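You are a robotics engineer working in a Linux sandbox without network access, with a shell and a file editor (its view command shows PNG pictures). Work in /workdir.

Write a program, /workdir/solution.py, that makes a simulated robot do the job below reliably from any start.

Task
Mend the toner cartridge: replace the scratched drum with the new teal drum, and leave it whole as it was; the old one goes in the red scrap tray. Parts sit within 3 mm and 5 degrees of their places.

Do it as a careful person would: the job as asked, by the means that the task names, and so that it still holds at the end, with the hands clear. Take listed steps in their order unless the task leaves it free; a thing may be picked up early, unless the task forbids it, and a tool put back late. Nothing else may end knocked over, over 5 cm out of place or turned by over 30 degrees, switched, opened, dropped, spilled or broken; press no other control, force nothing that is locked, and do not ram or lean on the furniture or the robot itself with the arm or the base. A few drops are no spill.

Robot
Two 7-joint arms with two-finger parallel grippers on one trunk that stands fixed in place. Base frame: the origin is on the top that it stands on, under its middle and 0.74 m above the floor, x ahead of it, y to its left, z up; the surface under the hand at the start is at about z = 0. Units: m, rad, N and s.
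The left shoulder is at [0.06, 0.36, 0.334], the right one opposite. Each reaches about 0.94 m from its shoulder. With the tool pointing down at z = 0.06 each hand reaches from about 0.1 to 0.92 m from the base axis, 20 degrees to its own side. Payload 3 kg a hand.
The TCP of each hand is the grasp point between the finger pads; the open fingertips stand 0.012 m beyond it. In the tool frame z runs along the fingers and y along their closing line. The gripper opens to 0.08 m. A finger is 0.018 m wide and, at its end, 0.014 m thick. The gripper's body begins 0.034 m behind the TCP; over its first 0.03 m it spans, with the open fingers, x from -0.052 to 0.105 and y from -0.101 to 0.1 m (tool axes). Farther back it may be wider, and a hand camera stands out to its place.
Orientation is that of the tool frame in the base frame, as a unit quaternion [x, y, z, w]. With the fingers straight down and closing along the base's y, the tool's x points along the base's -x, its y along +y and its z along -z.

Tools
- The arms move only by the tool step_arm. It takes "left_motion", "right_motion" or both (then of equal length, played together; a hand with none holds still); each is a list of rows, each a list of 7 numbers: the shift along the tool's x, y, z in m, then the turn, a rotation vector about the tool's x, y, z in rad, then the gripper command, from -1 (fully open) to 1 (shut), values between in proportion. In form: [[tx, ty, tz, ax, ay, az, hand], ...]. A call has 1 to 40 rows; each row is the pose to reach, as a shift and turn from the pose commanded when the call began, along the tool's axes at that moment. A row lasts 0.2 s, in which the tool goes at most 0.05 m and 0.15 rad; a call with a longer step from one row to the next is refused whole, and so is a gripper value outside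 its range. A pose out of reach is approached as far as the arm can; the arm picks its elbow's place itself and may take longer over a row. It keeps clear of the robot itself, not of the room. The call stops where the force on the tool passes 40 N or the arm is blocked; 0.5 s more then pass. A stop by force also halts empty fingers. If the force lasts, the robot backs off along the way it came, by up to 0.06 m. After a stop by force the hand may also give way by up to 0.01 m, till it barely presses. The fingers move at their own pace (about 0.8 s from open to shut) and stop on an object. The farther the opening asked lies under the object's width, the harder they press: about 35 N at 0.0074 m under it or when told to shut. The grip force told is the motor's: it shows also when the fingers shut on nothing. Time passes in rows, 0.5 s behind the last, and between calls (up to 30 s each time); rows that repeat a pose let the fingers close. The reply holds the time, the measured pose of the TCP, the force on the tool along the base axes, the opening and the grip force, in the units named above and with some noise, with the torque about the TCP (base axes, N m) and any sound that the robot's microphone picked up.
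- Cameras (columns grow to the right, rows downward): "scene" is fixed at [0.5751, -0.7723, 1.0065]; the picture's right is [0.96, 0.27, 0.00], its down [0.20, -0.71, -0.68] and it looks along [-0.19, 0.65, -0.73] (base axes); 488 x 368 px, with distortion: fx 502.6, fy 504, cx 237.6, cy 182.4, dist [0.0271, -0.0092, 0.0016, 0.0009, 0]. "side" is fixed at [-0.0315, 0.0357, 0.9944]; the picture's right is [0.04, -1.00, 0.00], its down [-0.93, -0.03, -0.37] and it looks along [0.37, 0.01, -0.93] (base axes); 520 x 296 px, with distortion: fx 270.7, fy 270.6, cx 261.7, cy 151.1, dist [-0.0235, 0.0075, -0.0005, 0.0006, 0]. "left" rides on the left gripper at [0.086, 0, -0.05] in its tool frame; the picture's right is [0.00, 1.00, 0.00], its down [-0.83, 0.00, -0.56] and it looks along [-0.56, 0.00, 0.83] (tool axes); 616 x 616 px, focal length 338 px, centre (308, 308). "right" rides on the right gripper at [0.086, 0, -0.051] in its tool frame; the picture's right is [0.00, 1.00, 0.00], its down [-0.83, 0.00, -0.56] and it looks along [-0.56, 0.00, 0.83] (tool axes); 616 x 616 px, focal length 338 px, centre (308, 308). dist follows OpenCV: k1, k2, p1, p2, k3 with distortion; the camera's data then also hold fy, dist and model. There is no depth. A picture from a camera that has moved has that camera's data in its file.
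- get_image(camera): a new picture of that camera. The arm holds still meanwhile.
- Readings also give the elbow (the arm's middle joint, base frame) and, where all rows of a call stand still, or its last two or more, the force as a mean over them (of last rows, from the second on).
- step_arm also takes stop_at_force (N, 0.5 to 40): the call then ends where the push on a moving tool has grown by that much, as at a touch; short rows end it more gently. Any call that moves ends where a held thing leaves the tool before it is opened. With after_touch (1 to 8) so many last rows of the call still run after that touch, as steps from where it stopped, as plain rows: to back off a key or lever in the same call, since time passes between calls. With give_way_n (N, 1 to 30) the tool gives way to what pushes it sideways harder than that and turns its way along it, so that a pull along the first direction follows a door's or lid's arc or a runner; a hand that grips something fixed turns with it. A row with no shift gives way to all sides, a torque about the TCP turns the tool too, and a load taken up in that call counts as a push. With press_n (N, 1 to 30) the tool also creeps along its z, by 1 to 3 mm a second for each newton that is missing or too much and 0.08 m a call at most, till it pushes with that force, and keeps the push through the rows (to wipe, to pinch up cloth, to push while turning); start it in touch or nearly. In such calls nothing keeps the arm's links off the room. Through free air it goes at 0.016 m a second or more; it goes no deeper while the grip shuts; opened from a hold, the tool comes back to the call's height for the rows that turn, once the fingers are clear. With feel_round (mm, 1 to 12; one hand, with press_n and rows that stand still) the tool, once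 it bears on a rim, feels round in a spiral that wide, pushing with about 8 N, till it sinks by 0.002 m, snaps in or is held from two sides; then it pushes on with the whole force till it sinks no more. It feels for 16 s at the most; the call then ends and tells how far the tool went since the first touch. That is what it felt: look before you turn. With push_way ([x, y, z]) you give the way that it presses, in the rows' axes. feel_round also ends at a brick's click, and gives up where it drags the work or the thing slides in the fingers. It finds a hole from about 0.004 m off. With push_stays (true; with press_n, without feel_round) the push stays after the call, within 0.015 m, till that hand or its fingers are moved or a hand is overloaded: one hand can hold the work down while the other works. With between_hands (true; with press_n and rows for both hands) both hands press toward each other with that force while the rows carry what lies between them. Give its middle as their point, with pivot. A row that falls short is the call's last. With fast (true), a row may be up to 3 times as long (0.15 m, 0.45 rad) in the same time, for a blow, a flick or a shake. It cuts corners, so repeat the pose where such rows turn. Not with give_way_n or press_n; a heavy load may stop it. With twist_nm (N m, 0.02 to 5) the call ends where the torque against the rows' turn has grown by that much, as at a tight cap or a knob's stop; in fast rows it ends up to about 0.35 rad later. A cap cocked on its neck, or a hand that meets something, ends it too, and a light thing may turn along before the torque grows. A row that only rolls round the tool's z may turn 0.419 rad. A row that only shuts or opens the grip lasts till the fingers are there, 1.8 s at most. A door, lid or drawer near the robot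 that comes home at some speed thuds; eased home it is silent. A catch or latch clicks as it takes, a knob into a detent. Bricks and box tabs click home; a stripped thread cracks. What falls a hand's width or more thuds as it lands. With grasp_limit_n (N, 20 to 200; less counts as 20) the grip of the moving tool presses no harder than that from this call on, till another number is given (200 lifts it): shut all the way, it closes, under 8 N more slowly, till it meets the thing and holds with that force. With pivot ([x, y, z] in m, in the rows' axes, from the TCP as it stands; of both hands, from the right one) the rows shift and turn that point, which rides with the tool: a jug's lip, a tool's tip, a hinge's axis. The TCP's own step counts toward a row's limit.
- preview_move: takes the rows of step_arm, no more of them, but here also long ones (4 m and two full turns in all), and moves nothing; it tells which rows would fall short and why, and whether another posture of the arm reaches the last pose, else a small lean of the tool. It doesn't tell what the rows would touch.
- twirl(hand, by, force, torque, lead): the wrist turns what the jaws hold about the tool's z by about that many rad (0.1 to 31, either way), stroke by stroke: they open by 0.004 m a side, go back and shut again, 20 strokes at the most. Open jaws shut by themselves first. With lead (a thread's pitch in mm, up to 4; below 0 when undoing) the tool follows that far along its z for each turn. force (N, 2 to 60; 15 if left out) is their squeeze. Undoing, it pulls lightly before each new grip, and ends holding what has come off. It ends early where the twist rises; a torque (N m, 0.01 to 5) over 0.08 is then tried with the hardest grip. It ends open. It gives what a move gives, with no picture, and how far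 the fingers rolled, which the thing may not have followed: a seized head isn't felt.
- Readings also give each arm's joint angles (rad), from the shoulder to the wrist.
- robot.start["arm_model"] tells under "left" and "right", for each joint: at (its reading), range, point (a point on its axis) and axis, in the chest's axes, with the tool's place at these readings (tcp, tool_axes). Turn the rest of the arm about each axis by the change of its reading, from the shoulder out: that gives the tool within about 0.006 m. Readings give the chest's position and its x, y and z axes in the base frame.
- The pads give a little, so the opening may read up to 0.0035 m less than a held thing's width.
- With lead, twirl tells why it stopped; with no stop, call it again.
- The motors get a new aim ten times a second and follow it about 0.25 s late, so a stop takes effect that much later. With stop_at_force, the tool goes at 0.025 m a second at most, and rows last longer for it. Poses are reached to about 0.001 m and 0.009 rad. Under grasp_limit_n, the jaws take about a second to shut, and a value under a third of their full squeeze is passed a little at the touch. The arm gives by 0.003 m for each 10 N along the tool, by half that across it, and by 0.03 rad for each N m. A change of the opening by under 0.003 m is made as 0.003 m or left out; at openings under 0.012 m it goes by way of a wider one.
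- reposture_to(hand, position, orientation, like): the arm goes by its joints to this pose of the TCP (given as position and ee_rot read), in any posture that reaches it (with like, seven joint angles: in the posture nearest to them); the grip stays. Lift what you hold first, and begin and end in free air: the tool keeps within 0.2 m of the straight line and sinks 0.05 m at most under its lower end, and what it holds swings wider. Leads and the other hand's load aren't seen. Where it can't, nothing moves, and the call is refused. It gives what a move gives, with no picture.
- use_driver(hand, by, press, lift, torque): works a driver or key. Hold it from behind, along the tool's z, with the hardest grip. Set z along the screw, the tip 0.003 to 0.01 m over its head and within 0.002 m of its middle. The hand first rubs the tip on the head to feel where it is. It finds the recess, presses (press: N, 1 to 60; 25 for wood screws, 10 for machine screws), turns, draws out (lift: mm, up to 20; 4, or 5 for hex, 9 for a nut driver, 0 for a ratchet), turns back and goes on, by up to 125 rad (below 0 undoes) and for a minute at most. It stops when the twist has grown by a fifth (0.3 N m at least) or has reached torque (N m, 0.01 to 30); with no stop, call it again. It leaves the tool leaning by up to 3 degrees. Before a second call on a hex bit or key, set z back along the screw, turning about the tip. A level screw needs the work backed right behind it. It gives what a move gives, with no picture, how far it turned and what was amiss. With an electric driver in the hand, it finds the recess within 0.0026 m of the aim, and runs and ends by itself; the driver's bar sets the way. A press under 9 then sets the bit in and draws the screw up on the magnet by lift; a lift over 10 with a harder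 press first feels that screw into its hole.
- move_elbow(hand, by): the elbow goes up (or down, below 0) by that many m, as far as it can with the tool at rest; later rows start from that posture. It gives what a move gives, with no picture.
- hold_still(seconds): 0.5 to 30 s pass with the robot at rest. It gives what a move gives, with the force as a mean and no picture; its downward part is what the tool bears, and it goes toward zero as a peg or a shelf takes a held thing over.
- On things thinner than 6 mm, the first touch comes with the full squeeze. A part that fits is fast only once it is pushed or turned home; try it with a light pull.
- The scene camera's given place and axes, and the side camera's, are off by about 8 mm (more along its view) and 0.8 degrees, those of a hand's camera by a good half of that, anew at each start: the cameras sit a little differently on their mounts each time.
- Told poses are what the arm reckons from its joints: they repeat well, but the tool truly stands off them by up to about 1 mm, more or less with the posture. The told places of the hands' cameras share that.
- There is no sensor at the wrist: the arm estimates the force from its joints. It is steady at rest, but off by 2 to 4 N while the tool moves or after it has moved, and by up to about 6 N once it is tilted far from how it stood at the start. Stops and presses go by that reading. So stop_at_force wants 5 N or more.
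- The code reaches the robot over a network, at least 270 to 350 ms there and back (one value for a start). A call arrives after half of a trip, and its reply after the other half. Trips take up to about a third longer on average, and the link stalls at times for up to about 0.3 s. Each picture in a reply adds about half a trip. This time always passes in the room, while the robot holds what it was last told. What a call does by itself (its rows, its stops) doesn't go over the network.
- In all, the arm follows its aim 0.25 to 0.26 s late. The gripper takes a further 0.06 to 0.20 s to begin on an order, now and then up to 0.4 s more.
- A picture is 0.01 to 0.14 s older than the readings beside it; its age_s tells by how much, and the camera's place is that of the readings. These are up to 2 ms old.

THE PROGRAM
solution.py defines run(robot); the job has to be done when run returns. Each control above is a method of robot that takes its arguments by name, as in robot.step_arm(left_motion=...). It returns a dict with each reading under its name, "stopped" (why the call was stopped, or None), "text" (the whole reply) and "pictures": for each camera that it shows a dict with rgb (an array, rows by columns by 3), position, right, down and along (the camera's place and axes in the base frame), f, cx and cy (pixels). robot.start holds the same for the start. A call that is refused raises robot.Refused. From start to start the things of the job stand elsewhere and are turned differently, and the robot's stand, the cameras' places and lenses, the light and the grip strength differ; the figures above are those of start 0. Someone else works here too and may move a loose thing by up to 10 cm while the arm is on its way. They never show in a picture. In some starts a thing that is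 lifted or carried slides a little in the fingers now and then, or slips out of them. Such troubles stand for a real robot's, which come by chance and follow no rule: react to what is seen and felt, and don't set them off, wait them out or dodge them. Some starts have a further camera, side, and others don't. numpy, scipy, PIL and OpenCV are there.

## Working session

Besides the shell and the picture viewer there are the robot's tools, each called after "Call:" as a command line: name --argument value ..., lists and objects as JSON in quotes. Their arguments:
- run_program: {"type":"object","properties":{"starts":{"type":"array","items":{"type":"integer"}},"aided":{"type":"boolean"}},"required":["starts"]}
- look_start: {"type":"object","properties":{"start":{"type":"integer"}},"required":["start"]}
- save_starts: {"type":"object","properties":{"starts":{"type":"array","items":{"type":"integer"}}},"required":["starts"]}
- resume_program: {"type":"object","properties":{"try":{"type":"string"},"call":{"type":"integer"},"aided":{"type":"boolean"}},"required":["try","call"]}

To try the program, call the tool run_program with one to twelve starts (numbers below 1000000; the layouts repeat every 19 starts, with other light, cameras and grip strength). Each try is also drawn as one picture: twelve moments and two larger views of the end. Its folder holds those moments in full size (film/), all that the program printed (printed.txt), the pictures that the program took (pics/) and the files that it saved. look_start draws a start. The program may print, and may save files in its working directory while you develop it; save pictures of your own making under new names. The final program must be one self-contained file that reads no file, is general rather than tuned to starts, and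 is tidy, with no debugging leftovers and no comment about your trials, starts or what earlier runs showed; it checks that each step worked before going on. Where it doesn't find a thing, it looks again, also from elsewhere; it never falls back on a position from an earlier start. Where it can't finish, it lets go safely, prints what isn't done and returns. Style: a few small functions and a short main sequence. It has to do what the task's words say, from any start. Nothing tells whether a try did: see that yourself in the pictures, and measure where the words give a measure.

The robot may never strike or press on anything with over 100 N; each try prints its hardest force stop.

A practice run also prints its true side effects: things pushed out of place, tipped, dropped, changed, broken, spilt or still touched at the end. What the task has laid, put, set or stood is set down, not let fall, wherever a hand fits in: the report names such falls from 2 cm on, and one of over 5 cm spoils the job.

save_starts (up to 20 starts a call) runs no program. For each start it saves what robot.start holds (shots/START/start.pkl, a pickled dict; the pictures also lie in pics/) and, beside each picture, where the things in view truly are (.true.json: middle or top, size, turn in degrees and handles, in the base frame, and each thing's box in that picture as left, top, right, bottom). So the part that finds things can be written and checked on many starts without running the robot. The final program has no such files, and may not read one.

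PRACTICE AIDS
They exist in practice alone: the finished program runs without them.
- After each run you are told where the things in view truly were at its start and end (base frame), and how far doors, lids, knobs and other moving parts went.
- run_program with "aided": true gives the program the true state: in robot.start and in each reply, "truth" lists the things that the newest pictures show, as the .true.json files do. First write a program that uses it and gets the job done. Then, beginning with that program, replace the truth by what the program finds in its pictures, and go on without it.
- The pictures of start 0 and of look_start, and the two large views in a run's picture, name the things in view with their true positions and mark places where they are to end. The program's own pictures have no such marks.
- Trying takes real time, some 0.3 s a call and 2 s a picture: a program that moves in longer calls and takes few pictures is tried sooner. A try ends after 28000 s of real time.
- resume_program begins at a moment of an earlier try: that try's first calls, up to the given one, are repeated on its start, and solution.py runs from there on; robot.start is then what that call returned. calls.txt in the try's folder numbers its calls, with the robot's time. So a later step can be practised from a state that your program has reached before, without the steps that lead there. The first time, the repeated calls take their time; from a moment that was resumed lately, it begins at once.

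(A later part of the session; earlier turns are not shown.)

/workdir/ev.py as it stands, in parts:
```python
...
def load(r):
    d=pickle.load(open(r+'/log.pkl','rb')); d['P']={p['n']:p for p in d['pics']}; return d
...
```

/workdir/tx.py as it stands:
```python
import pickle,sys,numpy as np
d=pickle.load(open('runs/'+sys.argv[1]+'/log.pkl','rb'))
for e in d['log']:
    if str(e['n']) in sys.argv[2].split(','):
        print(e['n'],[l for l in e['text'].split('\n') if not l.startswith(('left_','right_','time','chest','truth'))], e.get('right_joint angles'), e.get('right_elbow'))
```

Call:
run_program --starts '[0,1,2,3,5,6,7,12,13,14,17,18]' --aided true

```text
start 0: the program ran to its end; ended at 461 s after 259 calls; force stops 0; side effects: none; picture: runs/033_start0/film.png
truly, at the start (base frame, m): new teal drum middle [0.338, 0.096, 0.026], turned -84.0 degrees; bearing cap middle [0.198, 0.173, 0.046], turned -90.0 degrees; bearing cap middle [0.198, -0.093, 0.046], turned -90.0 degrees; drum guard middle [0.207, 0.04, 0.057], turned -90.0 degrees; scratched drum middle [0.198, 0.04, 0.034], turned -90.0 degrees; tray top [0.438, 0.04, 0.004], turned -90.0 degrees; cartridge leaflet middle [0.611, 0.096, 0.133], turned -92.0 degrees; key chart middle [0.529, -0.41, 0.133], turned -90.0 degrees; red scrap tray middle [0.438, 0.04, 0.015], turned -90.0 degrees; drum cradle middle [0.338, 0.096, 0.012], turned -84.0 degrees; six key cap middle [0.334, -0.208, 0.014], turned -90.0 degrees; lock key cap middle [0.334, -0.25, 0.014], turned -90.0 degrees
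truly, at the end (base frame, m): new teal drum middle [0.196, 0.04, 0.034], turned -90.0 degrees; bearing cap middle [0.196, 0.173, 0.046], turned -90.0 degrees; bearing cap middle [0.195, -0.093, 0.046], turned -90.0 degrees; drum guard middle [0.205, 0.04, 0.057], turned -90.0 degrees; scratched drum middle [0.434, 0.04, 0.017], turned -90.0 degrees; tray top [0.438, 0.04, 0.004], turned -90.0 degrees; refilled toner cartridge middle [0.224, 0.04, 0.025], turned -90.0 degrees; drum cradle middle [0.338, 0.096, 0.012], turned -84.0 degrees; red scrap tray middle [0.438, 0.04, 0.015], turned -90.0 degrees; cartridge leaflet middle [0.611, 0.096, 0.133], turned -92.0 degrees; zero key cap middle [0.292, -0.2, 0.014], turned -90.0 degrees; back key cap middle [0.25, -0.208, 0.014], turned -90.0 degrees; six key cap middle [0.334, -0.208, 0.014], turned -90.0 degrees; minus key cap middle [0.292, -0.25, 0.014], turned -90.0 degrees; eight key cap middle [0.25, -0.25, 0.014], turned -90.0 degrees; lock key cap middle [0.334, -0.25, 0.014], turned -90.0 degrees

start 1: the program ran to its end; ended at 627 s after 355 calls; force stops 1, the hardest at 44 N; side effects: none; picture: runs/033_start1/film.png
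truly, at the start (base frame, m): new teal drum middle [0.242, 0.133, 0.026], turned -96.0 degrees; bearing cap middle [0.098, 0.223, 0.046], turned -90.0 degrees; bearing cap middle [0.098, -0.043, 0.046], turned -90.0 degrees; drum guard middle [0.107, 0.09, 0.057], turned -90.0 degrees; scratched drum middle [0.098, 0.09, 0.034], turned -90.0 degrees; tray top [0.338, 0.09, 0.004], turned -90.0 degrees; cartridge leaflet middle [0.511, 0.126, 0.133], turned -87.0 degrees; red scrap tray middle [0.338, 0.09, 0.015], turned -90.0 degrees
truly, at the end (base frame, m): new teal drum middle [0.095, 0.091, 0.034], turned -90.0 degrees; bearing cap middle [0.094, 0.224, 0.046], turned -90.0 degrees; bearing cap middle [0.095, -0.042, 0.046], turned -91.0 degrees; drum guard middle [0.104, 0.091, 0.057], turned -90.0 degrees; scratched drum middle [0.332, 0.09, 0.017], turned -90.0 degrees; tray top [0.338, 0.09, 0.004], turned -90.0 degrees; red scrap tray middle [0.338, 0.09, 0.015], turned -90.0 degrees; drum cradle middle [0.242, 0.133, 0.012], turned -96.0 degrees; refilled toner cartridge middle [0.123, 0.091, 0.025], turned -90.0 degrees; cartridge leaflet middle [0.511, 0.126, 0.133], turned -87.0 degrees; six key cap middle [0.234, -0.158, 0.014], turned -90.0 degrees; zero key cap middle [0.192, -0.15, 0.014], turned -90.0 degrees; back key cap middle [0.15, -0.158, 0.014], turned -90.0 degrees; lock key cap middle [0.234, -0.2, 0.014], turned -90.0 degrees; minus key cap middle [0.192, -0.2, 0.014], turned -90.0 degrees; key drying rack middle [0.196, -0.2, 0.007], turned -90.0 degrees
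vision 37 cartridge None
vision 52 cartridge None
vision 62 cartridge None
Trying again: the right hand stopped in row 5 (right hand): the force on the tool passed its limit at 44 N (the readings are from after the stop); the commanded pose is now the measured one
vision 86 cartridge None
vision 96 cartridge None
vision 119 cartridge None
vision 152 cartridge None
vision 220 cartridge None
Trying again: nothing bears the cap
vision 313 cartridge None
vision 333 cartridge None

start 2: the program ran to its end; ended at 433 s after 258 calls; force stops 0; side effects: none; picture: runs/033_start2/film.png
truly, at the start (base frame, m): new teal drum middle [0.323, 0.107, 0.026], turned -90.0 degrees; bearing cap middle [0.198, 0.223, 0.046], turned -90.0 degrees; bearing cap middle [0.198, -0.043, 0.046], turned -90.0 degrees; drum guard middle [0.207, 0.09, 0.057], turned -90.0 degrees; scratched drum middle [0.198, 0.09, 0.034], turned -90.0 degrees; tray top [0.438, 0.09, 0.004], turned -90.0 degrees; cartridge leaflet middle [0.61, 0.09, 0.133], turned -90.0 degrees; red scrap tray middle [0.438, 0.09, 0.015], turned -90.0 degrees; key chart middle [0.529, -0.36, 0.133], turned -90.0 degrees; six key cap middle [0.334, -0.158, 0.014], turned -90.0 degrees; lock key cap middle [0.334, -0.2, 0.014], turned -90.0 degrees; zero key cap middle [0.292, -0.15, 0.014], turned -90.0 degrees; drum cradle middle [0.323, 0.107, 0.012], turned -90.0 degrees; key drying rack middle [0.296, -0.2, 0.007], turned -90.0 degrees; back key cap middle [0.25, -0.158, 0.014], turned -90.0 degrees; eight key cap middle [0.25, -0.2, 0.014], turned -90.0 degrees
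truly, at the end (base frame, m): new teal drum middle [0.197, 0.092, 0.034], turned -90.0 degrees; bearing cap middle [0.198, 0.225, 0.046], turned -91.0 degrees; bearing cap middle [0.196, -0.041, 0.046], turned -91.0 degrees; drum guard middle [0.206, 0.092, 0.057], turned -90.0 degrees; scratched drum middle [0.434, 0.089, 0.017], turned -90.0 degrees; tray top [0.438, 0.09, 0.004], turned -90.0 degrees; refilled toner cartridge middle [0.226, 0.092, 0.025], turned -90.0 degrees; drum cradle middle [0.324, 0.107, 0.012], turned -90.0 degrees; red scrap tray middle [0.438, 0.09, 0.015], turned -90.0 degrees; zero key cap middle [0.292, -0.15, 0.014], turned -90.0 degrees; back key cap middle [0.25, -0.158, 0.014], turned -90.0 degrees; six key cap middle [0.334, -0.158, 0.014], turned -90.0 degrees; cartridge leaflet middle [0.61, 0.09, 0.133], turned -90.0 degrees; minus key cap middle [0.292, -0.2, 0.014], turned -90.0 degrees; eight key cap middle [0.25, -0.2, 0.014], turned -90.0 degrees; lock key cap middle [0.334, -0.2, 0.014], turned -90.0 degrees

start 3: the program ran to its end; ended at 568 s after 333 calls; force stops 0; side effects: none; picture: runs/033_start3/film.png
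truly, at the start (base frame, m): new teal drum middle [0.33, 0.019, 0.026], turned -95.0 degrees; bearing cap middle [0.198, 0.173, 0.046], turned -90.0 degrees; bearing cap middle [0.198, -0.093, 0.046], turned -90.0 degrees; drum guard middle [0.207, 0.04, 0.057], turned -90.0 degrees; scratched drum middle [0.198, 0.04, 0.034], turned -90.0 degrees; tray top [0.438, 0.04, 0.004], turned -90.0 degrees; key chart middle [0.529, -0.41, 0.133], turned -90.0 degrees; cartridge leaflet middle [0.611, 0.044, 0.133], turned -88.0 degrees
truly, at the end (base frame, m): new teal drum middle [0.195, 0.041, 0.034], turned -91.0 degrees; bearing cap middle [0.196, 0.174, 0.046], turned -90.0 degrees; bearing cap middle [0.194, -0.092, 0.046], turned -90.0 degrees; drum guard middle [0.204, 0.041, 0.057], turned -91.0 degrees; scratched drum middle [0.433, 0.04, 0.017], turned -90.0 degrees; tray top [0.438, 0.04, 0.004], turned -90.0 degrees; refilled toner cartridge middle [0.224, 0.041, 0.025], turned -91.0 degrees; drum cradle middle [0.33, 0.019, 0.012], turned -95.0 degrees; red scrap tray middle [0.438, 0.04, 0.015], turned -90.0 degrees; cartridge leaflet middle [0.611, 0.044, 0.133], turned -88.0 degrees; zero key cap middle [0.292, -0.2, 0.014], turned -90.0 degrees; back key cap middle [0.25, -0.208, 0.014], turned -90.0 degrees; six key cap middle [0.334, -0.208, 0.014], turned -90.0 degrees; minus key cap middle [0.292, -0.25, 0.014], turned -90.0 degrees; eight key cap middle [0.25, -0.25, 0.014], turned -90.0 degrees; lock key cap middle [0.334, -0.25, 0.014], turned -90.0 degrees
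Trying again: the new drum slipped out of the fingers
Trying again: the fingers missed the new drum
Trying again: the new drum slipped out of the fingers
Trying again: the fingers missed the new drum

start 5: the program ran to its end; ended at 209 s after 119 calls; force stops 3, the hardest at 50 N; side effects: tc body was pushed out of place; picture: runs/033_start5/film.png
truly, at the start (base frame, m): new teal drum middle [0.277, 0.048, 0.026], turned -90.0 degrees; bearing cap middle [0.148, 0.223, 0.046], turned -90.0 degrees; bearing cap middle [0.148, -0.043, 0.046], turned -90.0 degrees; drum guard middle [0.157, 0.09, 0.057], turned -90.0 degrees; scratched drum middle [0.148, 0.09, 0.034], turned -90.0 degrees; tray top [0.388, 0.09, 0.004], turned -90.0 degrees; cartridge leaflet middle [0.555, 0.131, 0.133], turned -87.0 degrees; red scrap tray middle [0.388, 0.09, 0.015], turned -90.0 degrees; drum cradle middle [0.277, 0.048, 0.012], turned -90.0 degrees; six key cap middle [0.284, -0.158, 0.014], turned -90.0 degrees; lock key cap middle [0.284, -0.2, 0.014], turned -90.0 degrees; zero key cap middle [0.242, -0.15, 0.014], turned -90.0 degrees; refilled toner cartridge middle [0.177, 0.09, 0.025], turned -90.0 degrees; point key cap middle [0.284, -0.242, 0.014], turned -90.0 degrees; minus key cap middle [0.242, -0.2, 0.014], turned -90.0 degrees; key drying rack middle [0.246, -0.2, 0.007], turned -90.0 degrees
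truly, at the end (base frame, m): new teal drum middle [0.308, 0.044, 0.026], turned -86.0 degrees; bearing cap middle [0.2, 0.198, 0.051], turned -91.0 degrees; bearing cap middle [0.221, -0.007, 0.041], turned -1.0 degrees; drum guard middle [0.286, 0.349, 0.015], turned -90.0 degrees; scratched drum middle [0.199, 0.065, 0.038], turned -91.0 degrees; tray top [0.388, 0.09, 0.004], turned -90.0 degrees; refilled toner cartridge middle [0.229, 0.064, 0.037], turned -91.0 degrees; drum cradle middle [0.308, 0.044, 0.012], turned -86.0 degrees; red scrap tray middle [0.388, 0.09, 0.015], turned -90.0 degrees; zero key cap middle [0.242, -0.15, 0.014], turned -90.0 degrees; back key cap middle [0.2, -0.158, 0.014], turned -90.0 degrees; six key cap middle [0.284, -0.158, 0.014], turned -90.0 degrees; minus key cap middle [0.242, -0.2, 0.014], turned -90.0 degrees; eight key cap middle [0.2, -0.2, 0.014], turned -90.0 degrees; key drying rack middle [0.246, -0.2, 0.007], turned -90.0 degrees; lock key cap middle [0.284, -0.2, 0.014], turned -90.0 degrees
Trying again: the left hand cannot reach the cartridge
Trying again: the right hand stopped in row 3 (right hand): the force on the tool passed its limit at 50 N (the readings are from after the stop) (hand on the other arm); the commanded pose is now the measured one
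Trying again: the right hand stopped in row 2 (right hand): the force on the tool passed its limit at 42 N (the readings are from after the stop) (hand on the other arm); the commanded pose is now the measured one
Trying again: the right hand stopped in row 3 (right hand): the force on the tool passed its limit at 44 N (the readings are from after the stop) (hand on the other arm); the commanded pose is now the measured one
e "solution.py", line 653, in run
    try: _run(s)
         ~~~~^^^
  File "solution.py", line 605, in run
    job.insist(job.bring, part, False)
    ~~~~~~~~~~^^^^^^^^^^^^^^^^^^^^^^^^
  File "solution.py", line 569, in insist
    self.right.withdraw()
    ~~~~~~~~~~~~~~~~~~~^^
  File "solution.py", line 378, in withdraw
    self.read(self.robot.reposture_to(hand=self.side, position=OVERVIEW[:3].tolist(), orientation=turn, like=OVERVIEW_JOINTS))
              ~~~~~~~~~~~~~~~~~~~~~~~^^^^^^^^^^^^^^^^^^^^^^^^^^^^^^^^^^^^^^^^^^^^^^^^^^^^^^^^^^^^^^^^^^^^^^^^^^^^^^^^^^^^^^^^
  File "solution.py", line 627, in call
    rep = getattr(s._r, name)(**k); s.n += 1
    return self._answer()
           ~~~~~~~~~~~~^^
Refused: it found no way there; nothing moved

start 6: the program ran to its end; ended at 240 s after 144 calls; force stops 0; side effects: tc body was pushed out of place; picture: runs/033_start6/film.png
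truly, at the start (base frame, m): new teal drum middle [0.23, 0.029, 0.026], turned -93.0 degrees; bearing cap middle [0.098, 0.223, 0.046], turned -90.0 degrees; bearing cap middle [0.098, -0.043, 0.046], turned -90.0 degrees; drum guard middle [0.107, 0.09, 0.057], turned -90.0 degrees; scratched drum middle [0.098, 0.09, 0.034], turned -90.0 degrees; tray top [0.338, 0.09, 0.004], turned -90.0 degrees; cartridge leaflet middle [0.521, 0.089, 0.133], turned -88.0 degrees; red scrap tray middle [0.338, 0.09, 0.015], turned -90.0 degrees; drum cradle middle [0.23, 0.029, 0.012], turned -93.0 degrees; six key cap middle [0.234, -0.158, 0.014], turned -90.0 degrees; lock key cap middle [0.234, -0.2, 0.014], turned -90.0 degrees; zero key cap middle [0.192, -0.15, 0.014], turned -90.0 degrees; key chart middle [0.429, -0.36, 0.133], turned -90.0 degrees; refilled toner cartridge middle [0.126, 0.09, 0.025], turned -90.0 degrees
truly, at the end (base frame, m): new teal drum middle [0.258, 0.026, 0.026], turned -86.0 degrees; bearing cap middle [0.148, 0.174, 0.051], turned -91.0 degrees; bearing cap middle [0.168, -0.064, 0.045], turned -77.0 degrees; drum guard middle [0.272, 0.37, 0.015], turned -30.0 degrees; scratched drum middle [0.148, 0.041, 0.038], turned -91.0 degrees; tray top [0.338, 0.09, 0.004], turned -90.0 degrees; refilled toner cartridge middle [0.178, 0.04, 0.037], turned -91.0 degrees; drum cradle middle [0.258, 0.027, 0.012], turned -86.0 degrees; red scrap tray middle [0.338, 0.09, 0.015], turned -90.0 degrees; zero key cap middle [0.192, -0.15, 0.014], turned -90.0 degrees; back key cap middle [0.15, -0.158, 0.014], turned -90.0 degrees; six key cap middle [0.234, -0.158, 0.014], turned -90.0 degrees; minus key cap middle [0.192, -0.2, 0.014], turned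 -90.0 degrees; eight key cap middle [0.15, -0.2, 0.014], turned -90.0 degrees; lock key cap middle [0.234, -0.2, 0.014], turned -90.0 degrees; key drying rack middle [0.196, -0.2, 0.007], turned -90.0 degrees
Trying again: the left hand cannot reach the cartridge
e "solution.py", line 653, in run
    try: _run(s)
         ~~~~^^^
  File "solution.py", line 605, in run
    job.insist(job.bring, part, False)
    ~~~~~~~~~~^^^^^^^^^^^^^^^^^^^^^^^^
  File "solution.py", line 569, in insist
    self.right.withdraw()
    ~~~~~~~~~~~~~~~~~~~^^
  File "solution.py", line 378, in withdraw
    self.read(self.robot.reposture_to(hand=self.side, position=OVERVIEW[:3].tolist(), orientation=turn, like=OVERVIEW_JOINTS))
              ~~~~~~~~~~~~~~~~~~~~~~~^^^^^^^^^^^^^^^^^^^^^^^^^^^^^^^^^^^^^^^^^^^^^^^^^^^^^^^^^^^^^^^^^^^^^^^^^^^^^^^^^^^^^^^^
  File "solution.py", line 627, in call
    rep = getattr(s._r, name)(**k); s.n += 1
    return self._answer()
           ~~~~~~~~~~~~^^
Refused: it found no way there; nothing moved

start 7: the program ran to its end; ended at 602 s after 379 calls; force stops 0; side effects: none; picture: runs/033_start7/film.png
truly, at the start (base frame, m): new teal drum middle [0.338, 0.066, 0.026], turned -87.0 degrees; bearing cap middle [0.198, 0.173, 0.046], turned -90.0 degrees; bearing cap middle [0.198, -0.093, 0.046], turned -90.0 degrees; drum guard middle [0.207, 0.04, 0.057], turned -90.0 degrees; scratched drum middle [0.198, 0.04, 0.034], turned -90.0 degrees; tray top [0.438, 0.04, 0.004], turned -90.0 degrees; cartridge leaflet middle [0.596, 0.048, 0.133], turned -91.0 degrees; red scrap tray middle [0.438, 0.04, 0.015], turned -90.0 degrees; key chart middle [0.529, -0.41, 0.133], turned -90.0 degrees; six key cap middle [0.334,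 -0.208, 0.014], turned -90.0 degrees; lock key cap middle [0.334, -0.25, 0.014], turned -90.0 degrees; drum cradle middle [0.338, 0.066, 0.012], turned -87.0 degrees; zero key cap middle [0.292, -0.2, 0.014], turned -90.0 degrees; point key cap middle [0.334, -0.292, 0.014], turned -90.0 degrees; minus key cap middle [0.292, -0.25, 0.014], turned -90.0 degrees; key drying rack middle [0.296, -0.25, 0.007], turned -90.0 degrees
truly, at the end (base frame, m): new teal drum middle [0.195, 0.04, 0.034], turned -90.0 degrees; bearing cap middle [0.195, 0.173, 0.046], turned -90.0 degrees; bearing cap middle [0.196, -0.093, 0.046], turned -90.0 degrees; drum guard middle [0.091, 0.181, 0.015], turned -91.0 degrees; scratched drum middle [0.433, 0.039, 0.017], turned -90.0 degrees; tray top [0.438, 0.04, 0.004], turned -90.0 degrees; refilled toner cartridge middle [0.224, 0.04, 0.025], turned -90.0 degrees; drum cradle middle [0.338, 0.066, 0.012], turned -87.0 degrees; red scrap tray middle [0.438, 0.04, 0.015], turned -90.0 degrees; cartridge leaflet middle [0.596, 0.048, 0.133], turned -91.0 degrees; zero key cap middle [0.292, -0.2, 0.014], turned -90.0 degrees; back key cap middle [0.25, -0.208, 0.014], turned -90.0 degrees; six key cap middle [0.334, -0.208, 0.014], turned -90.0 degrees; eight key cap middle [0.25, -0.25, 0.014], turned -90.0 degrees
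Trying again: the fingers missed the guard
vision 268 guard None
Trying again: the guard is out of reach
vision 279 guard None
Trying again: the guard is out of reach
vision 290 guard None
Trying again: the guard is out of reach
vision 301 guard None
Trying again: the guard is out of reach
vision 312 guard None
Trying again: the guard is out of reach
vision 323 guard None
Trying again: the guard is out of reach
vision 334 guard None
Trying again: the guard is out of reach
vision 345 guard None
Trying again: the guard is out of reach
vision 356 guard None
Trying again: the guard is out of reach
vision 367 guard None
Trying again: the guard is out of reach
vision 378 guard None
Trying again: the guard is out of reach
Not done: a step keeps failing

start 12: the program ran to its end; ended at 548 s after 290 calls; force stops 0; side effects: tc body was pushed out of place; picture: runs/033_start12/film.png
truly, at the start (base frame, m): new teal drum middle [0.279, -0.025, 0.026], turned -94.0 degrees; bearing cap middle [0.148, 0.173, 0.046], turned -90.0 degrees; bearing cap middle [0.148, -0.093, 0.046], turned -90.0 degrees; drum guard middle [0.157, 0.04, 0.057], turned -90.0 degrees; scratched drum middle [0.148, 0.04, 0.034], turned -90.0 degrees; tray top [0.388, 0.04, 0.004], turned -90.0 degrees; cartridge leaflet middle [0.556, 0.139, 0.133], turned -87.0 degrees; key chart middle [0.479, -0.41, 0.133], turned -90.0 degrees; six key cap middle [0.284, -0.208, 0.014], turned -90.0 degrees; lock key cap middle [0.284, -0.25, 0.014], turned -90.0 degrees; point key cap middle [0.284, -0.292, 0.014], turned -90.0 degrees; zero key cap middle [0.242, -0.2, 0.014], turned -90.0 degrees; minus key cap middle [0.242, -0.25, 0.014], turned -90.0 degrees; red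 scrap tray middle [0.388, 0.04, 0.015], turned -90.0 degrees; key drying rack middle [0.246, -0.25, 0.007], turned -90.0 degrees; drum cradle middle [0.279, -0.025, 0.012], turned -94.0 degrees
truly, at the end (base frame, m): new teal drum middle [0.177, -0.067, 0.034], turned -103.0 degrees; bearing cap middle [0.207, 0.064, 0.046], turned -103.0 degrees; bearing cap middle [0.147, -0.195, 0.046], turned -103.0 degrees; drum guard middle [0.186, -0.068, 0.057], turned -103.0 degrees; scratched drum middle [0.383, 0.04, 0.017], turned -90.0 degrees; tray top [0.388, 0.04, 0.004], turned -90.0 degrees; red scrap tray middle [0.388, 0.04, 0.015], turned -90.0 degrees; drum cradle middle [0.297, -0.03, 0.012], turned -103.0 degrees; refilled toner cartridge middle [0.205, -0.072, 0.025], turned -103.0 degrees; cartridge leaflet middle [0.556, 0.139, 0.133], turned -87.0 degrees; zero key cap middle [0.241, -0.245, 0.014], turned -85.0 degrees; six key cap middle [0.283, -0.249, 0.014], turned -85.0 degrees; back key cap middle [0.2, -0.256, 0.014], turned -85.0 degrees
Trying again: the right hand cannot reach its place
vision 269 cartridge None

start 13: the program ran to its end; ended at 529 s after 311 calls; force stops 1, the hardest at 40 N; side effects: none; picture: runs/033_start13/film.png
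truly, at the start (base frame, m): new teal drum middle [0.117, 0.003, 0.013], turned -96.0 degrees; bearing cap middle [0.198, 0.173, 0.046], turned -90.0 degrees; bearing cap middle [0.198, -0.093, 0.046], turned -90.0 degrees; drum guard middle [0.207, 0.04, 0.057], turned -90.0 degrees; tray top [0.438, 0.04, 0.004], turned -90.0 degrees; key chart middle [0.529, -0.41, 0.133], turned -90.0 degrees; cartridge leaflet middle [0.601, 0.091, 0.133], turned -92.0 degrees; six key cap middle [0.334, -0.208, 0.014], turned -90.0 degrees; lock key cap middle [0.334, -0.25, 0.014], turned -90.0 degrees; red scrap tray middle [0.438, 0.04, 0.015], turned -90.0 degrees; point key cap middle [0.334, -0.292, 0.014], turned -90.0 degrees; zero key cap middle [0.292, -0.2, 0.014], turned -90.0 degrees; minus key cap middle [0.292, -0.25, 0.014], turned -90.0 degrees; key drying rack middle [0.296, -0.25, 0.007], turned -90.0 degrees; two key cap middle [0.292, -0.292, 0.014], turned -90.0 degrees; drum cradle middle [0.338, 0.04, 0.012], turned -90.0 degrees
truly, at the end (base frame, m): new teal drum middle [0.196, 0.042, 0.034], turned -90.0 degrees; bearing cap middle [0.196, 0.176, 0.046], turned -90.0 degrees; bearing cap middle [0.195, -0.09, 0.046], turned -90.0 degrees; drum guard middle [0.205, 0.043, 0.057], turned -90.0 degrees; scratched drum middle [0.434, 0.04, 0.017], turned -90.0 degrees; tray top [0.438, 0.04, 0.004], turned -90.0 degrees; refilled toner cartridge middle [0.224, 0.042, 0.025], turned -90.0 degrees; drum cradle middle [0.338, 0.04, 0.012], turned -90.0 degrees; red scrap tray middle [0.438, 0.04, 0.015], turned -90.0 degrees; cartridge leaflet middle [0.601, 0.091, 0.133], turned -92.0 degrees; zero key cap middle [0.292, -0.2, 0.014], turned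 -90.0 degrees; back key cap middle [0.25, -0.208, 0.014], turned -90.0 degrees; six key cap middle [0.334, -0.208, 0.014], turned -90.0 degrees; minus key cap middle [0.292, -0.25, 0.014], turned -90.0 degrees; eight key cap middle [0.25, -0.25, 0.014], turned -90.0 degrees; lock key cap middle [0.334, -0.25, 0.014], turned -90.0 degrees
Trying again: the fingers missed the new drum
Trying again: the fingers missed the new drum

start 14: the program ran to its end; ended at 472 s after 258 calls; force stops 0; side effects: none; picture: runs/033_start14/film.png
truly, at the start (base frame, m): new teal drum middle [0.275, 0.048, 0.026], turned -92.0 degrees; bearing cap middle [0.148, 0.173, 0.046], turned -90.0 degrees; bearing cap middle [0.148, -0.093, 0.046], turned -90.0 degrees; drum guard middle [0.157, 0.04, 0.057], turned -90.0 degrees; scratched drum middle [0.148, 0.04, 0.034], turned -90.0 degrees; tray top [0.388, 0.04, 0.004], turned -90.0 degrees; cartridge leaflet middle [0.566, 0.035, 0.133], turned -90.0 degrees; red scrap tray middle [0.388, 0.04, 0.015], turned -90.0 degrees; key chart middle [0.479, -0.41, 0.133], turned -90.0 degrees; six key cap middle [0.284, -0.208, 0.014], turned -90.0 degrees; drum cradle middle [0.275, 0.048, 0.012], turned -92.0 degrees
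truly, at the end (base frame, m): new teal drum middle [0.145, 0.04, 0.034], turned -90.0 degrees; bearing cap middle [0.144, 0.174, 0.046], turned -90.0 degrees; bearing cap middle [0.146, -0.092, 0.046], turned -89.0 degrees; drum guard middle [0.154, 0.041, 0.057], turned -90.0 degrees; scratched drum middle [0.384, 0.04, 0.017], turned -90.0 degrees; tray top [0.388, 0.04, 0.004], turned -90.0 degrees; drum cradle middle [0.276, 0.048, 0.012], turned -92.0 degrees; refilled toner cartridge middle [0.174, 0.041, 0.025], turned -90.0 degrees; red scrap tray middle [0.388, 0.04, 0.015], turned -90.0 degrees; cartridge leaflet middle [0.566, 0.035, 0.133], turned -90.0 degrees; zero key cap middle [0.242, -0.2, 0.014], turned -90.0 degrees; six key cap middle [0.284, -0.208, 0.014], turned -90.0 degrees; back key cap middle [0.2, -0.208, 0.014], turned -90.0 degrees; lock key cap middle [0.284, -0.25, 0.014], turned -90.0 degrees; minus key cap middle [0.242, -0.25, 0.014], turned -90.0 degrees; eight key cap middle [0.2, -0.25, 0.014], turned -90.0 degrees

start 17: the program ran to its end; ended at 531 s after 312 calls; force stops 0; side effects: none; picture: runs/033_start17/film.png
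truly, at the start (base frame, m): new teal drum middle [0.347, 0.127, 0.026], turned -89.0 degrees; bearing cap middle [0.198, 0.273, 0.046], turned -90.0 degrees; bearing cap middle [0.198, 0.007, 0.046], turned -90.0 degrees; drum guard middle [0.207, 0.14, 0.057], turned -90.0 degrees; scratched drum middle [0.198, 0.14, 0.034], turned -90.0 degrees; tray top [0.438, 0.14, 0.004], turned -90.0 degrees; cartridge leaflet middle [0.6, 0.177, 0.133], turned -88.0 degrees; red scrap tray middle [0.438, 0.14, 0.015], turned -90.0 degrees; drum cradle middle [0.347, 0.127, 0.012], turned -89.0 degrees; six key cap middle [0.334, -0.108, 0.014], turned -90.0 degrees; zero key cap middle [0.292, -0.1, 0.014], turned -90.0 degrees; lock key cap middle [0.334, -0.15, 0.014], turned -90.0 degrees; refilled toner cartridge middle [0.226, 0.14, 0.025], turned -90.0 degrees
truly, at the end (base frame, m): new teal drum middle [0.195, 0.139, 0.034], turned -89.0 degrees; bearing cap middle [0.194, 0.272, 0.046], turned -90.0 degrees; bearing cap middle [0.196, 0.006, 0.046], turned -90.0 degrees; drum guard middle [0.204, 0.139, 0.057], turned -90.0 degrees; scratched drum middle [0.434, 0.14, 0.017], turned -90.0 degrees; tray top [0.438, 0.14, 0.004], turned -90.0 degrees; refilled toner cartridge middle [0.224, 0.14, 0.025], turned -89.0 degrees; drum cradle middle [0.346, 0.127, 0.012], turned -89.0 degrees; zero key cap middle [0.292, -0.1, 0.014], turned -90.0 degrees; red scrap tray middle [0.438, 0.14, 0.015], turned -90.0 degrees; back key cap middle [0.25, -0.108, 0.014], turned -90.0 degrees; six key cap middle [0.334, -0.108, 0.014], turned -90.0 degrees; minus key cap middle [0.292, -0.15, 0.014], turned -90.0 degrees; eight key cap middle [0.25, -0.15, 0.014], turned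 -90.0 degrees; lock key cap middle [0.334, -0.15, 0.014], turned -90.0 degrees; key drying rack middle [0.296, -0.15, 0.007], turned -90.0 degrees

start 18: the program ran to its end; ended at 482 s after 282 calls; force stops 0; side effects: none; picture: runs/033_start18/film.png
truly, at the start (base frame, m): new teal drum middle [0.353, 0.024, 0.026], turned -89.0 degrees; bearing cap middle [0.198, 0.173, 0.046], turned -90.0 degrees; bearing cap middle [0.198, -0.093, 0.046], turned -90.0 degrees; drum guard middle [0.207, 0.04, 0.057], turned -90.0 degrees; scratched drum middle [0.198, 0.04, 0.034], turned -90.0 degrees; tray top [0.438, 0.04, 0.004], turned -90.0 degrees; key chart middle [0.529, -0.41, 0.133], turned -90.0 degrees; cartridge leaflet middle [0.616, 0.061, 0.133], turned -87.0 degrees; six key cap middle [0.334, -0.208, 0.014], turned -90.0 degrees; lock key cap middle [0.334, -0.25, 0.014], turned -90.0 degrees; point key cap middle [0.334, -0.292, 0.014], turned -90.0 degrees; zero key cap middle [0.292, -0.2, 0.014], turned -90.0 degrees; red scrap tray middle [0.438, 0.04, 0.015], turned -90.0 degrees; minus key cap middle [0.292, -0.25, 0.014], turned -90.0 degrees; key drying rack middle [0.296, -0.25, 0.007], turned -90.0 degrees; two key cap middle [0.292, -0.292, 0.014], turned -90.0 degrees
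truly, at the end (base frame, m): new teal drum middle [0.202, 0.041, 0.034], turned -90.0 degrees; bearing cap middle [0.202, 0.174, 0.046], turned -90.0 degrees; bearing cap middle [0.202, -0.092, 0.046], turned -91.0 degrees; drum guard middle [0.211, 0.041, 0.057], turned -90.0 degrees; scratched drum middle [0.434, 0.04, 0.017], turned -90.0 degrees; tray top [0.438, 0.04, 0.004], turned -90.0 degrees; refilled toner cartridge middle [0.231, 0.041, 0.025], turned -90.0 degrees; drum cradle middle [0.354, 0.024, 0.012], turned -89.0 degrees; red scrap tray middle [0.438, 0.04, 0.015], turned -90.0 degrees; cartridge leaflet middle [0.616, 0.061, 0.133], turned -87.0 degrees; zero key cap middle [0.292, -0.2, 0.014], turned -90.0 degrees; back key cap middle [0.25, -0.208, 0.014], turned -90.0 degrees; six key cap middle [0.334, -0.208, 0.014], turned -90.0 degrees; minus key cap middle [0.292, -0.25, 0.014], turned -90.0 degrees; eight key cap middle [0.25, -0.25, 0.014], turned -90.0 degrees; lock key cap middle [0.334, -0.25, 0.014], turned -90.0 degrees
Trying again: the guard slipped out of the fingers
```

```bash
cd /workdir; python3 lg.py runs/033_start5 76 119 | cut -c1-260; python3 lg.py runs/033_start6 120 144 | cut -c1-260
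```

```text
76 139s bring>pull_of L [205.4 125.6  65.4] e[ 0.1 -0.2 -0.5] o0.0 F[-3  1 25] 
77 141s bring>pull_of>feel R [147.8 -45.8  70.2] e[-0.1 -0.1  0. ] o25.2 F[ 0  0 -2] heard: pop  C[148. -43.  60.] -90/0
78 146s bring>pull_of>move L [497.2 403.8 443.7] e[-2.8  3.8 -6.3] o0.0 F[ 1  0 -3] 
79 148s bring>set_dow>hover>travel>move R [209.2 -13.   97.1] e[ 0.4 -0.4 -0.2] o25.2 F[-1  1 -2]  C[209. -10.  87.] -90/0
80 149s bring>set_dow>hover>move R [208.2 -12.4  87. ] e[-0.6  0.2 -0.3] o25.2 F[0 1 0]  C[208. -10.  77.] -90/0
81 153s bring>set_dow>feel R [209.1 -12.   68.8] e[0.3 0.6 5.9] o25.2 F[0 0 3] STOP in row 15  C[209.  -9.  59.] -91/0
82 155s bring>release>jaws R [209.1 -12.   68.8] e[0. 0. 0.] o32.2 F[0 0 2] 
83 157s bring>release>move R [209.1 -12.8 108.1] e[ 0.  -0.8 -0.7] o32.2 F[0 0 0] 
84 159s withdra>travel>move R [279.8  80.7 299.5] e[-0.2  0.7 -0.5] o32.2 F[0 1 0] 
85 161s withdra R [279.8  80.4 299.7]  o32.2 F[0 1 0] 
94 174s withdra>travel>move R [280.4  79.4 300.6] e[ 0.4 -0.6  0.6] o80.0 F[-2  1  0] 
95 175s withdra R [279.7  80.  299.6]  o80.0 F[-2  1  0] 
100 bring>grasp>reaches ow 4, 5, 6 (row 4: the arm would meet the other arm; short by 0.027 m and 0.035 rad; no clear posture reaches the last p
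101 bring>grasp>reaches ow 4 (row 4: the arm would meet the other arm; short by 0.006 m and 0.017 rad; another posture of the arm reaches the la
102 bring>grasp>reaches OK
103 bring>grasp>reaches OK
104 183s bring>grasp>hover>travel>move R [146.7 221.8  87.5] e[-0.9 -0.2 -0. ] o32.5 F[1 1 0] 
105 185s bring>grasp>hover>move R [147.8 221.9  77.4] e[ 0.2 -0.1 -0.1] o32.5 F[0 0 1] 
106 187s bring>grasp>feel R [147.6 226.2  56.4] e[ 0.  -0.4  0.4] o32.5 F[0 1 1] 
107 189s bring>grasp>jaws R [147.7 226.1  56.4] e[ 0.1 -0.1  0. ] o25.2 F[0 1 1]  O[147.  90.  34.] -90/15
108 194s bring>pull_of>move L [226.2  61.   96. ] e[19.6 -0.1 16.2] o0.0 F[ 3  2 -2]  O[148.  90.  34.] -90/15
109 195s bring>pull_of>move L [226.3  61.   97.5] e[-273.7 -339.  -352.5] o0.0 F[ 2  2 -2] 
110 197s free_ha>set_dow>hover>travel>move R [208.7 192.7  97. ] e[-0.1 -0.5 -0.4] o25.2 F[ 0  2 -2]  N[306.  44.  26.] -86/0 C[209. 190.  87.] -91/8 C[268. -45.  64.] -91/8 O[207.  60.  55.] -91/17 B[235.  61.  46.] -91/8 K[306.  44.  12.] -86/0
111 199s free_ha>set_dow>hover>move R [208.8 193.2  88.7] e[0.1 0.2 1.3] o25.2 F[0 1 4]  N[308.  44.  26.] -86/0 C[209. 191.  79.] -90/7 C[268. -45.  63.] -91/7 O[207.  60.  50.] -91/17 B[236.  61.  42.] -91/7 K[308.  44.  12.] -86/0
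112 201s free_ha>set_dow>feel R [208.4 193.2  87.7] e[-0.3  0.2 24.7] o25.2 F[1 0 1] STOP in row 4 ( C[208. 191.  78.] -90/7 C[269. -45.  64.] -91/7 O[207.  60.  50.] -90/17 B[236.  61.  42.] -90/7
113 202s free_ha>release>jaws R [208.6 193.6  87.2] e[ 0.2  0.4 -0.5] o32.2 F[1 0 0]  C[200. 198.  51.] -91/15 C[221.  -7.  41.] -1/67 O[199.  65.  38.] -91/30 B[229.  64.  37.] -91/15
114 204s free_ha>release>move R [209.  193.1 127.3] e[ 0.4 -0.5  0.1] o32.2 F[ 1  0 -2] 
115 205s withdra>travel>move R [209.2 192.6 149.7] e[ -70.8  112.6 -150.3] o32.2 F[1 1 0] STOP in row 3 (
116 206s withdra>travel>move R [208.7 192.1 162.4] e[ -71.3  112.1 -137.6] o32.2 F[2 0 0] STOP in row 2 (
117 208s withdra>travel>move R [210.2 190.1 178.8] e[ -69.8  110.1 -121.2] o32.2 F[ 1 -1  0] STOP in row 3 (
118 209s withdra>travel>move R [211.6 188.5 194.9] e[ -68.4  108.5 -105.1] o32.2 F[  3   4 -31] 
122 207s withdra>travel>move R [278.6  79.7 301.1] e[-1.4 -0.3  1.1] o80.0 F[-2  0 -2] 
123 208s withdra R [280.1  79.7 299.5]  o80.0 F[-3  1 -4] 
128 bring>grasp>reaches ow 4, 5, 6, 7 (row 4: the arm would meet the other arm; short by 0.007 m and 0.0 rad; no clear posture reaches the last 
129 bring>grasp>reaches ow 5 (row 5: the arm would meet the other arm; short by 0.011 m and 0.017 rad; another posture of the arm reaches the la
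130 bring>grasp>reaches OK
131 bring>grasp>reaches OK
132 217s bring>grasp>hover>travel>move R [ 94.8 197.6  88.1] e[-0.9  0.3  0.6] o32.3 F[-2  0 -2] 
133 219s bring>grasp>hover>move R [ 96.4 197.6  76.7] e[ 0.7  0.3 -0.8] o32.3 F[-1  0 -2] 
134 221s bring>grasp>feel R [ 95.  201.9  56.5] e[-0.7  0.1  0.5] o32.3 F[-1 -1  0] 
135 223s bring>grasp>jaws R [ 95.2 201.9  56.7] e[0.2 0.  0.2] o25.3 F[-1  0  0]  C[ 96. 199.  46.] -90/0 O[96. 66. 34.] -90/15
136 228s bring>pull_of>move L [189.9  36.4 105.8] e[34.6  0.4 26.1] o0.0 F[ 1 -1  0] 
137 229s bring>pull_of>move L [189.9  36.5 106. ] e[-310.1 -363.5 -344. ] o0.0 F[ 1 -1  1] 
138 231s free_ha>set_dow>hover>travel>move R [157.1 168.8  97.5] e[ 0.2 -0.1 -0.2] o25.0 F[-4 -2 -4]  N[254.  27.  26.] -86/0 C[158. 166.  87.] -90/8 C[217. -67.  65.] -90/8 O[156.  37.  56.] -90/18 B[184.  38.  46.] -91/8 K[254.  27.  12.] -86/0
139 233s free_ha>set_dow>hover>move R [157.4 169.3  88.8] e[0.5 0.4 1.1] o25.0 F[-3  1 -3]  N[257.  27.  26.] -86/0 C[158. 167.  79.] -90/7 C[219. -67.  63.] -90/7 O[158.  36.  51.] -90/17 B[186.  37.  42.] -90/7 K[257.  27.  12.] -86/0
140 234s free_ha>set_dow>feel R [157.1 169.4  88.2] e[ 0.2  0.5 24.9] o25.0 F[-1  1 -3] STOP in row 4 ( N[257.  26.  26.] -86/0 C[158. 167.  78.] -90/7 C[218. -67.  63.] -90/7 O[157.  36.  50.] -90/16 B[186.  37.  41.] -90/7
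141 236s free_ha>release>jaws R [156.7 169.1  88.1] e[-0.4 -0.3 -0.1] o32.0 F[-1  2 -4]  N[258.  26.  26.] -86/0 C[155. 169.  72.] -90/6 C[212. -66.  67.] -90/6 O[155.  37.  48.] -90/13 B[184.  38.  41.] -90/6 K[258.  27.  12.] -86/0
142 238s free_ha>release>move R [157.3 168.1 127. ] e[ 0.6 -1.  -1.1] o32.0 F[ 0  0 -5]  C[148. 174.  51.] -91/14 C[168. -64.  45.] -77/93 O[148.  41.  38.] -91/1 B[178.  40.  37.] -91/14
143 240s withdra>travel>move R [158.7 167.7 300. ] e[-121.3   87.7    0. ] o32.0 F[-1  0 -4] 
```

```bash
cd /workdir && python3 tx.py 033_start5 108,109 | cut -c1-700; python3 - <<'EOF'
import pickle,numpy as np
for r,ns in (('033_start5',(107,108,109)),('032_start5',(112,113,117))):
    d=pickle.load(open(f'/workdir/runs/{r}/log.pkl','rb'))
    for e in d['log']:
        if e['n'] in ns: print(r,e['n'],e['left_joint angles'],e['left_elbow'],e['right_joint angles'],e['right_elbow'])
EOF
python3 lg.py runs/033_start12 215 290 | cut -c1-260
```

```text
108 ['left hand out of reach, approached as far as the arm can: row 20 (row 20: the arm would meet the other arm; short by 0.026 m and 0.0 rad)', "left joints allow a turn about the tool's z of: [4.887, -1.92]"] [1.091, 0.579, 0.279, 2.161, -0.422, 0.246, 0.145] [0.15, -0.137, 0.5548]
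109 ['left hand out of reach, approached as far as the arm can: row 1 (row 1: the arm would meet the other arm; short by 0.019 m and 0.0 rad)', "left joints allow a turn about the tool's z of: [0.0, -1.222]"] [1.091, 0.579, 0.279, 2.161, -0.422, 0.246, 0.145] [0.15, -0.137, 0.5548]
033_start5 107 [-0.126, -0.386, 0.019, 2.187, 0.016, 1.337, -0.11] [0.018, 0.3531, 0.658] [1.091, 0.579, 0.279, 2.161, -0.422, 0.246, 0.145] [0.15, -0.137, 0.5548]
033_start5 108 [0.333, 0.318, 0.426, 2.477, 0.529, 1.15, 0.098] [0.21, 0.2721, 0.611] [1.091, 0.579, 0.279, 2.161, -0.422, 0.246, 0.145] [0.15, -0.137, 0.5548]
033_start5 109 [0.333, 0.312, 0.426, 2.477, 0.529, 1.154, 0.099] [0.2079, 0.273, 0.612] [1.091, 0.579, 0.279, 2.161, -0.422, 0.246, 0.145] [0.15, -0.137, 0.5548]
032_start5 112 [-0.122, -0.377, 0.028, 2.162, 0.009, 1.356, -0.094] [0.021, 0.3529, 0.6579] [-1.089, -0.672, 2.574, 2.096, 0.974, 0.403, -0.845] [-0.017, -0.1171, 0.5381]
032_start5 113 [0.344, 0.351, 0.431, 2.498, 0.541, 1.094, 0.082] [0.2172, 0.2669, 0.6049] [-1.089, -0.672, 2.574, 2.096, 0.974, 0.403, -0.845] [-0.017, -0.1171, 0.5381]
032_start5 117 [-0.115, -0.393, -0.003, 2.203, 0.021, 1.325, -0.12] [0.016, 0.3552, 0.658] [-1.063, -0.644, 2.541, 2.11, 0.942, 0.421, -0.82] [-0.0182, -0.1239, 0.5458]
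215 396s withdra R [279.4  79.7 299.3]  o32.0 F[-2 -3  2] 
224 bring>grasp>reaches OK
225 bring>grasp>reaches OK
226 410s bring>grasp>hover>travel>move R [208.7 -62.7 100.7] e[-1.3 -0.1  0.2] o32.0 F[0 0 0] 
227 411s bring>grasp>hover>move R [210.3 -62.4  90.6] e[0.3 0.2 0.1] o32.0 F[ 0 -1  1] 
228 414s bring>grasp>feel R [210.6 -62.5  68.6] e[0.6 0.1 0.1] o32.0 F[-2  0  2] 
229 416s bring>grasp>jaws R [210.7 -62.6  68.6] e[ 0.1 -0.1  0. ] o25.2 F[-2  0  2]  C[211. -59.  59.] -90/0
230 418s bring>move R [210.2 -62.1  93.8] e[-0.5  0.5  0.2] o25.2 F[0 0 0]  C[210. -59.  84.] -90/0
231 422s bring>push_ho>set_dow>hover>travel>move R [147.5 -96.3  83.5] e[ 0.4 -0.7 -0.6] o25.2 F[0 0 2]  C[147. -93.  74.] -90/0
232 423s bring>push_ho>set_dow>hover>move R [146.9 -95.7  74.3] e[-0.2 -0.1  0.2] o25.2 F[-1  1  2]  C[146. -92.  65.] -90/0
233 428s bring>push_ho>set_dow>feel R [147.3 -95.2  56.1] e[ 0.2  0.4 16. ] o25.2 F[ 1  0 -1] heard: snap STOP in row 18  C[148. 174.  47.] -90/0 C[147. -92.  47.] -90/0
234 430s bring>release>jaws R [147.3 -95.2  56.1] e[0. 0. 0.] o32.0 F[ 0 -1  1]  C[148. 174.  46.] -90/0 C[147. -92.  46.] -90/0
235 431s bring>release>move R [147.2 -95.1  95.7] e[-0.1  0.1 -0.4] o32.0 F[-1  0 -1] 
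236 435s withdra>travel>move R [280.9  79.8 299.8] e[ 0.9 -0.2 -0.2] o32.0 F[-3 -2  1] 
237 438s withdra R [280.3  80.2 299.9]  o32.0 F[-1 -3  2] 
250 bring>grasp>reaches OK
251 bring>grasp>reaches OK
252 460s bring>grasp>hover>travel>move R [251.5 325.6  63.2] e[ 0.4 -0.2  0.4] o34.9 F[-2 -1  1] 
253 462s bring>grasp>hover>move R [251.5 325.7  52.3] e[ 0.4 -0.1 -0.5] o34.9 F[-1  0  2] 
254 464s bring>grasp>feel R [250.  325.9  30.7] e[-1.1  0.1 -0.1] o34.9 F[-1  1  0] 
255 466s bring>grasp>jaws R [250.1 326.   30.7] e[0.1 0.1 0. ] o13.3 F[-1  1  0] 
256 468s bring>move R [250.3 325.4  54.8] e[ 0.2 -0.6 -0.9] o13.3 F[-2  0 -5]  G[251. 326.  38.] 0/1
257 474s bring>push_ho>set_dow>hover>travel>move R [157.2  42.4 102.1] e[0.8 0.7 2.3] o13.3 F[ 0  0 -1]  N[149. -54.  34.] -92/15 C[154.  79.  46.] -92/0 C[ 143. -186.   46.] -92/0 G[157.  38.  85.] -90/24 B[177. -55.  25.] -92/0
258 476s bring>push_ho>set_dow>hover>move R [156.8  43.2  92.8] e[0.4 1.5 3. ] o13.3 F[0 1 7]  G[157.  40.  76.] -91/20
259 482s free_ha>set_dow>hover>travel>move R [258.6 258.3  52.6] e[-0.4 -1.7 -5.3] o13.3 F[ 0 -2  3]  N[177. -67.  34.] -103/15 C[207.  63.  46.] -103/0 C[ 147. -196.   46.] -103/0 G[260. 258.  36.] 0/10 K[297. -30.  12.] -103/0 B[205. -73.  25.] -103/0
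260 483s free_ha>set_dow>hover>move R [258.5 260.4  48.4] e[-0.5  0.4  0.5] o13.3 F[ 0 -1  4]  G[260. 261.  32.] 0/8
261 486s free_ha>set_dow>feel R [259.2 259.9  31.3] e[ 0.2 -0.1  7.8] o13.3 F[-2 -1  1] STOP in row 14  G[259. 260.  15.] 0/0
262 488s free_ha>release>jaws R [259.3 259.6  31.4] e[ 0.1 -0.3  0.1] o35.3 F[-1  0  1] 
263 490s free_ha>release>move R [259.3 259.6  71.5] e[0.  0.  0.1] o35.3 F[-1  0 -1] 
264 495s withdra>travel>move R [279.7  81.2 300.6] e[-0.3  1.2  0.6] o35.3 F[-1 -3  2] 
265 496s withdra R [280.1  80.8 299.4]  o35.3 F[-2 -2  1] 
278 bring>grasp>reaches OK
279 bring>grasp>reaches OK
280 519s bring>grasp>hover>travel>move R [259.8 260.   63.4] e[0.  0.2 0.1] o35.3 F[-1  1  1] 
281 521s bring>grasp>hover>move R [260.  260.   53.1] e[ 0.2  0.2 -0.2] o35.3 F[ 0 -1  2] 
282 523s bring>grasp>feel R [260.1 260.   31.7] e[0.3 0.2 0.4] o35.3 F[-2 -1  0] 
283 525s bring>grasp>jaws R [260.1 259.8  31.4] e[ 0.  -0.2 -0.3] o13.3 F[-2 -1  1] 
284 527s bring>move R [259.3 259.5  56.4] e[-0.8 -0.3 -0. ] o13.3 F[-1  0 -2]  G[259. 260.  39.] 0/0
285 534s bring>push_ho>set_dow>hover>travel>move R [186.2 -69.9  99.6] e[ 0.4 -0.6 -0.5] o13.3 F[-2  1 -1]  G[186. -69.  82.] -103/0
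286 535s bring>push_ho>set_dow>hover>move R [184.9 -68.2  90. ] e[-0.9  1.1 -0.1] o13.3 F[ 0 -1  0]  G[185. -67.  73.] -103/0
287 539s bring>push_ho>set_dow>feel R [185.7 -69.   73.7] e[-0.1  0.3 17.6] o13.3 F[ 0  0 -1] heard: snap STOP in row 15  C[207.  64.  46.] -103/0 C[ 147. -195.   46.] -103/0 G[186. -68.  57.] -103/0 B[205. -72.  25.] -103/0
288 543s bring>release>jaws R [185.8 -69.   73.7] e[0.1 0.  0. ] o35.3 F[0 0 0] 
289 544s bring>release>move R [186.4 -69.  113.6] e[ 0.6  0.  -0.1] o35.3 F[-1 -1  0] 
290 547s finish>travel>move R [281.3  79.1 299.3] e[ 1.3 -0.9 -0.7] o35.3 F[-2 -3  2] 
```

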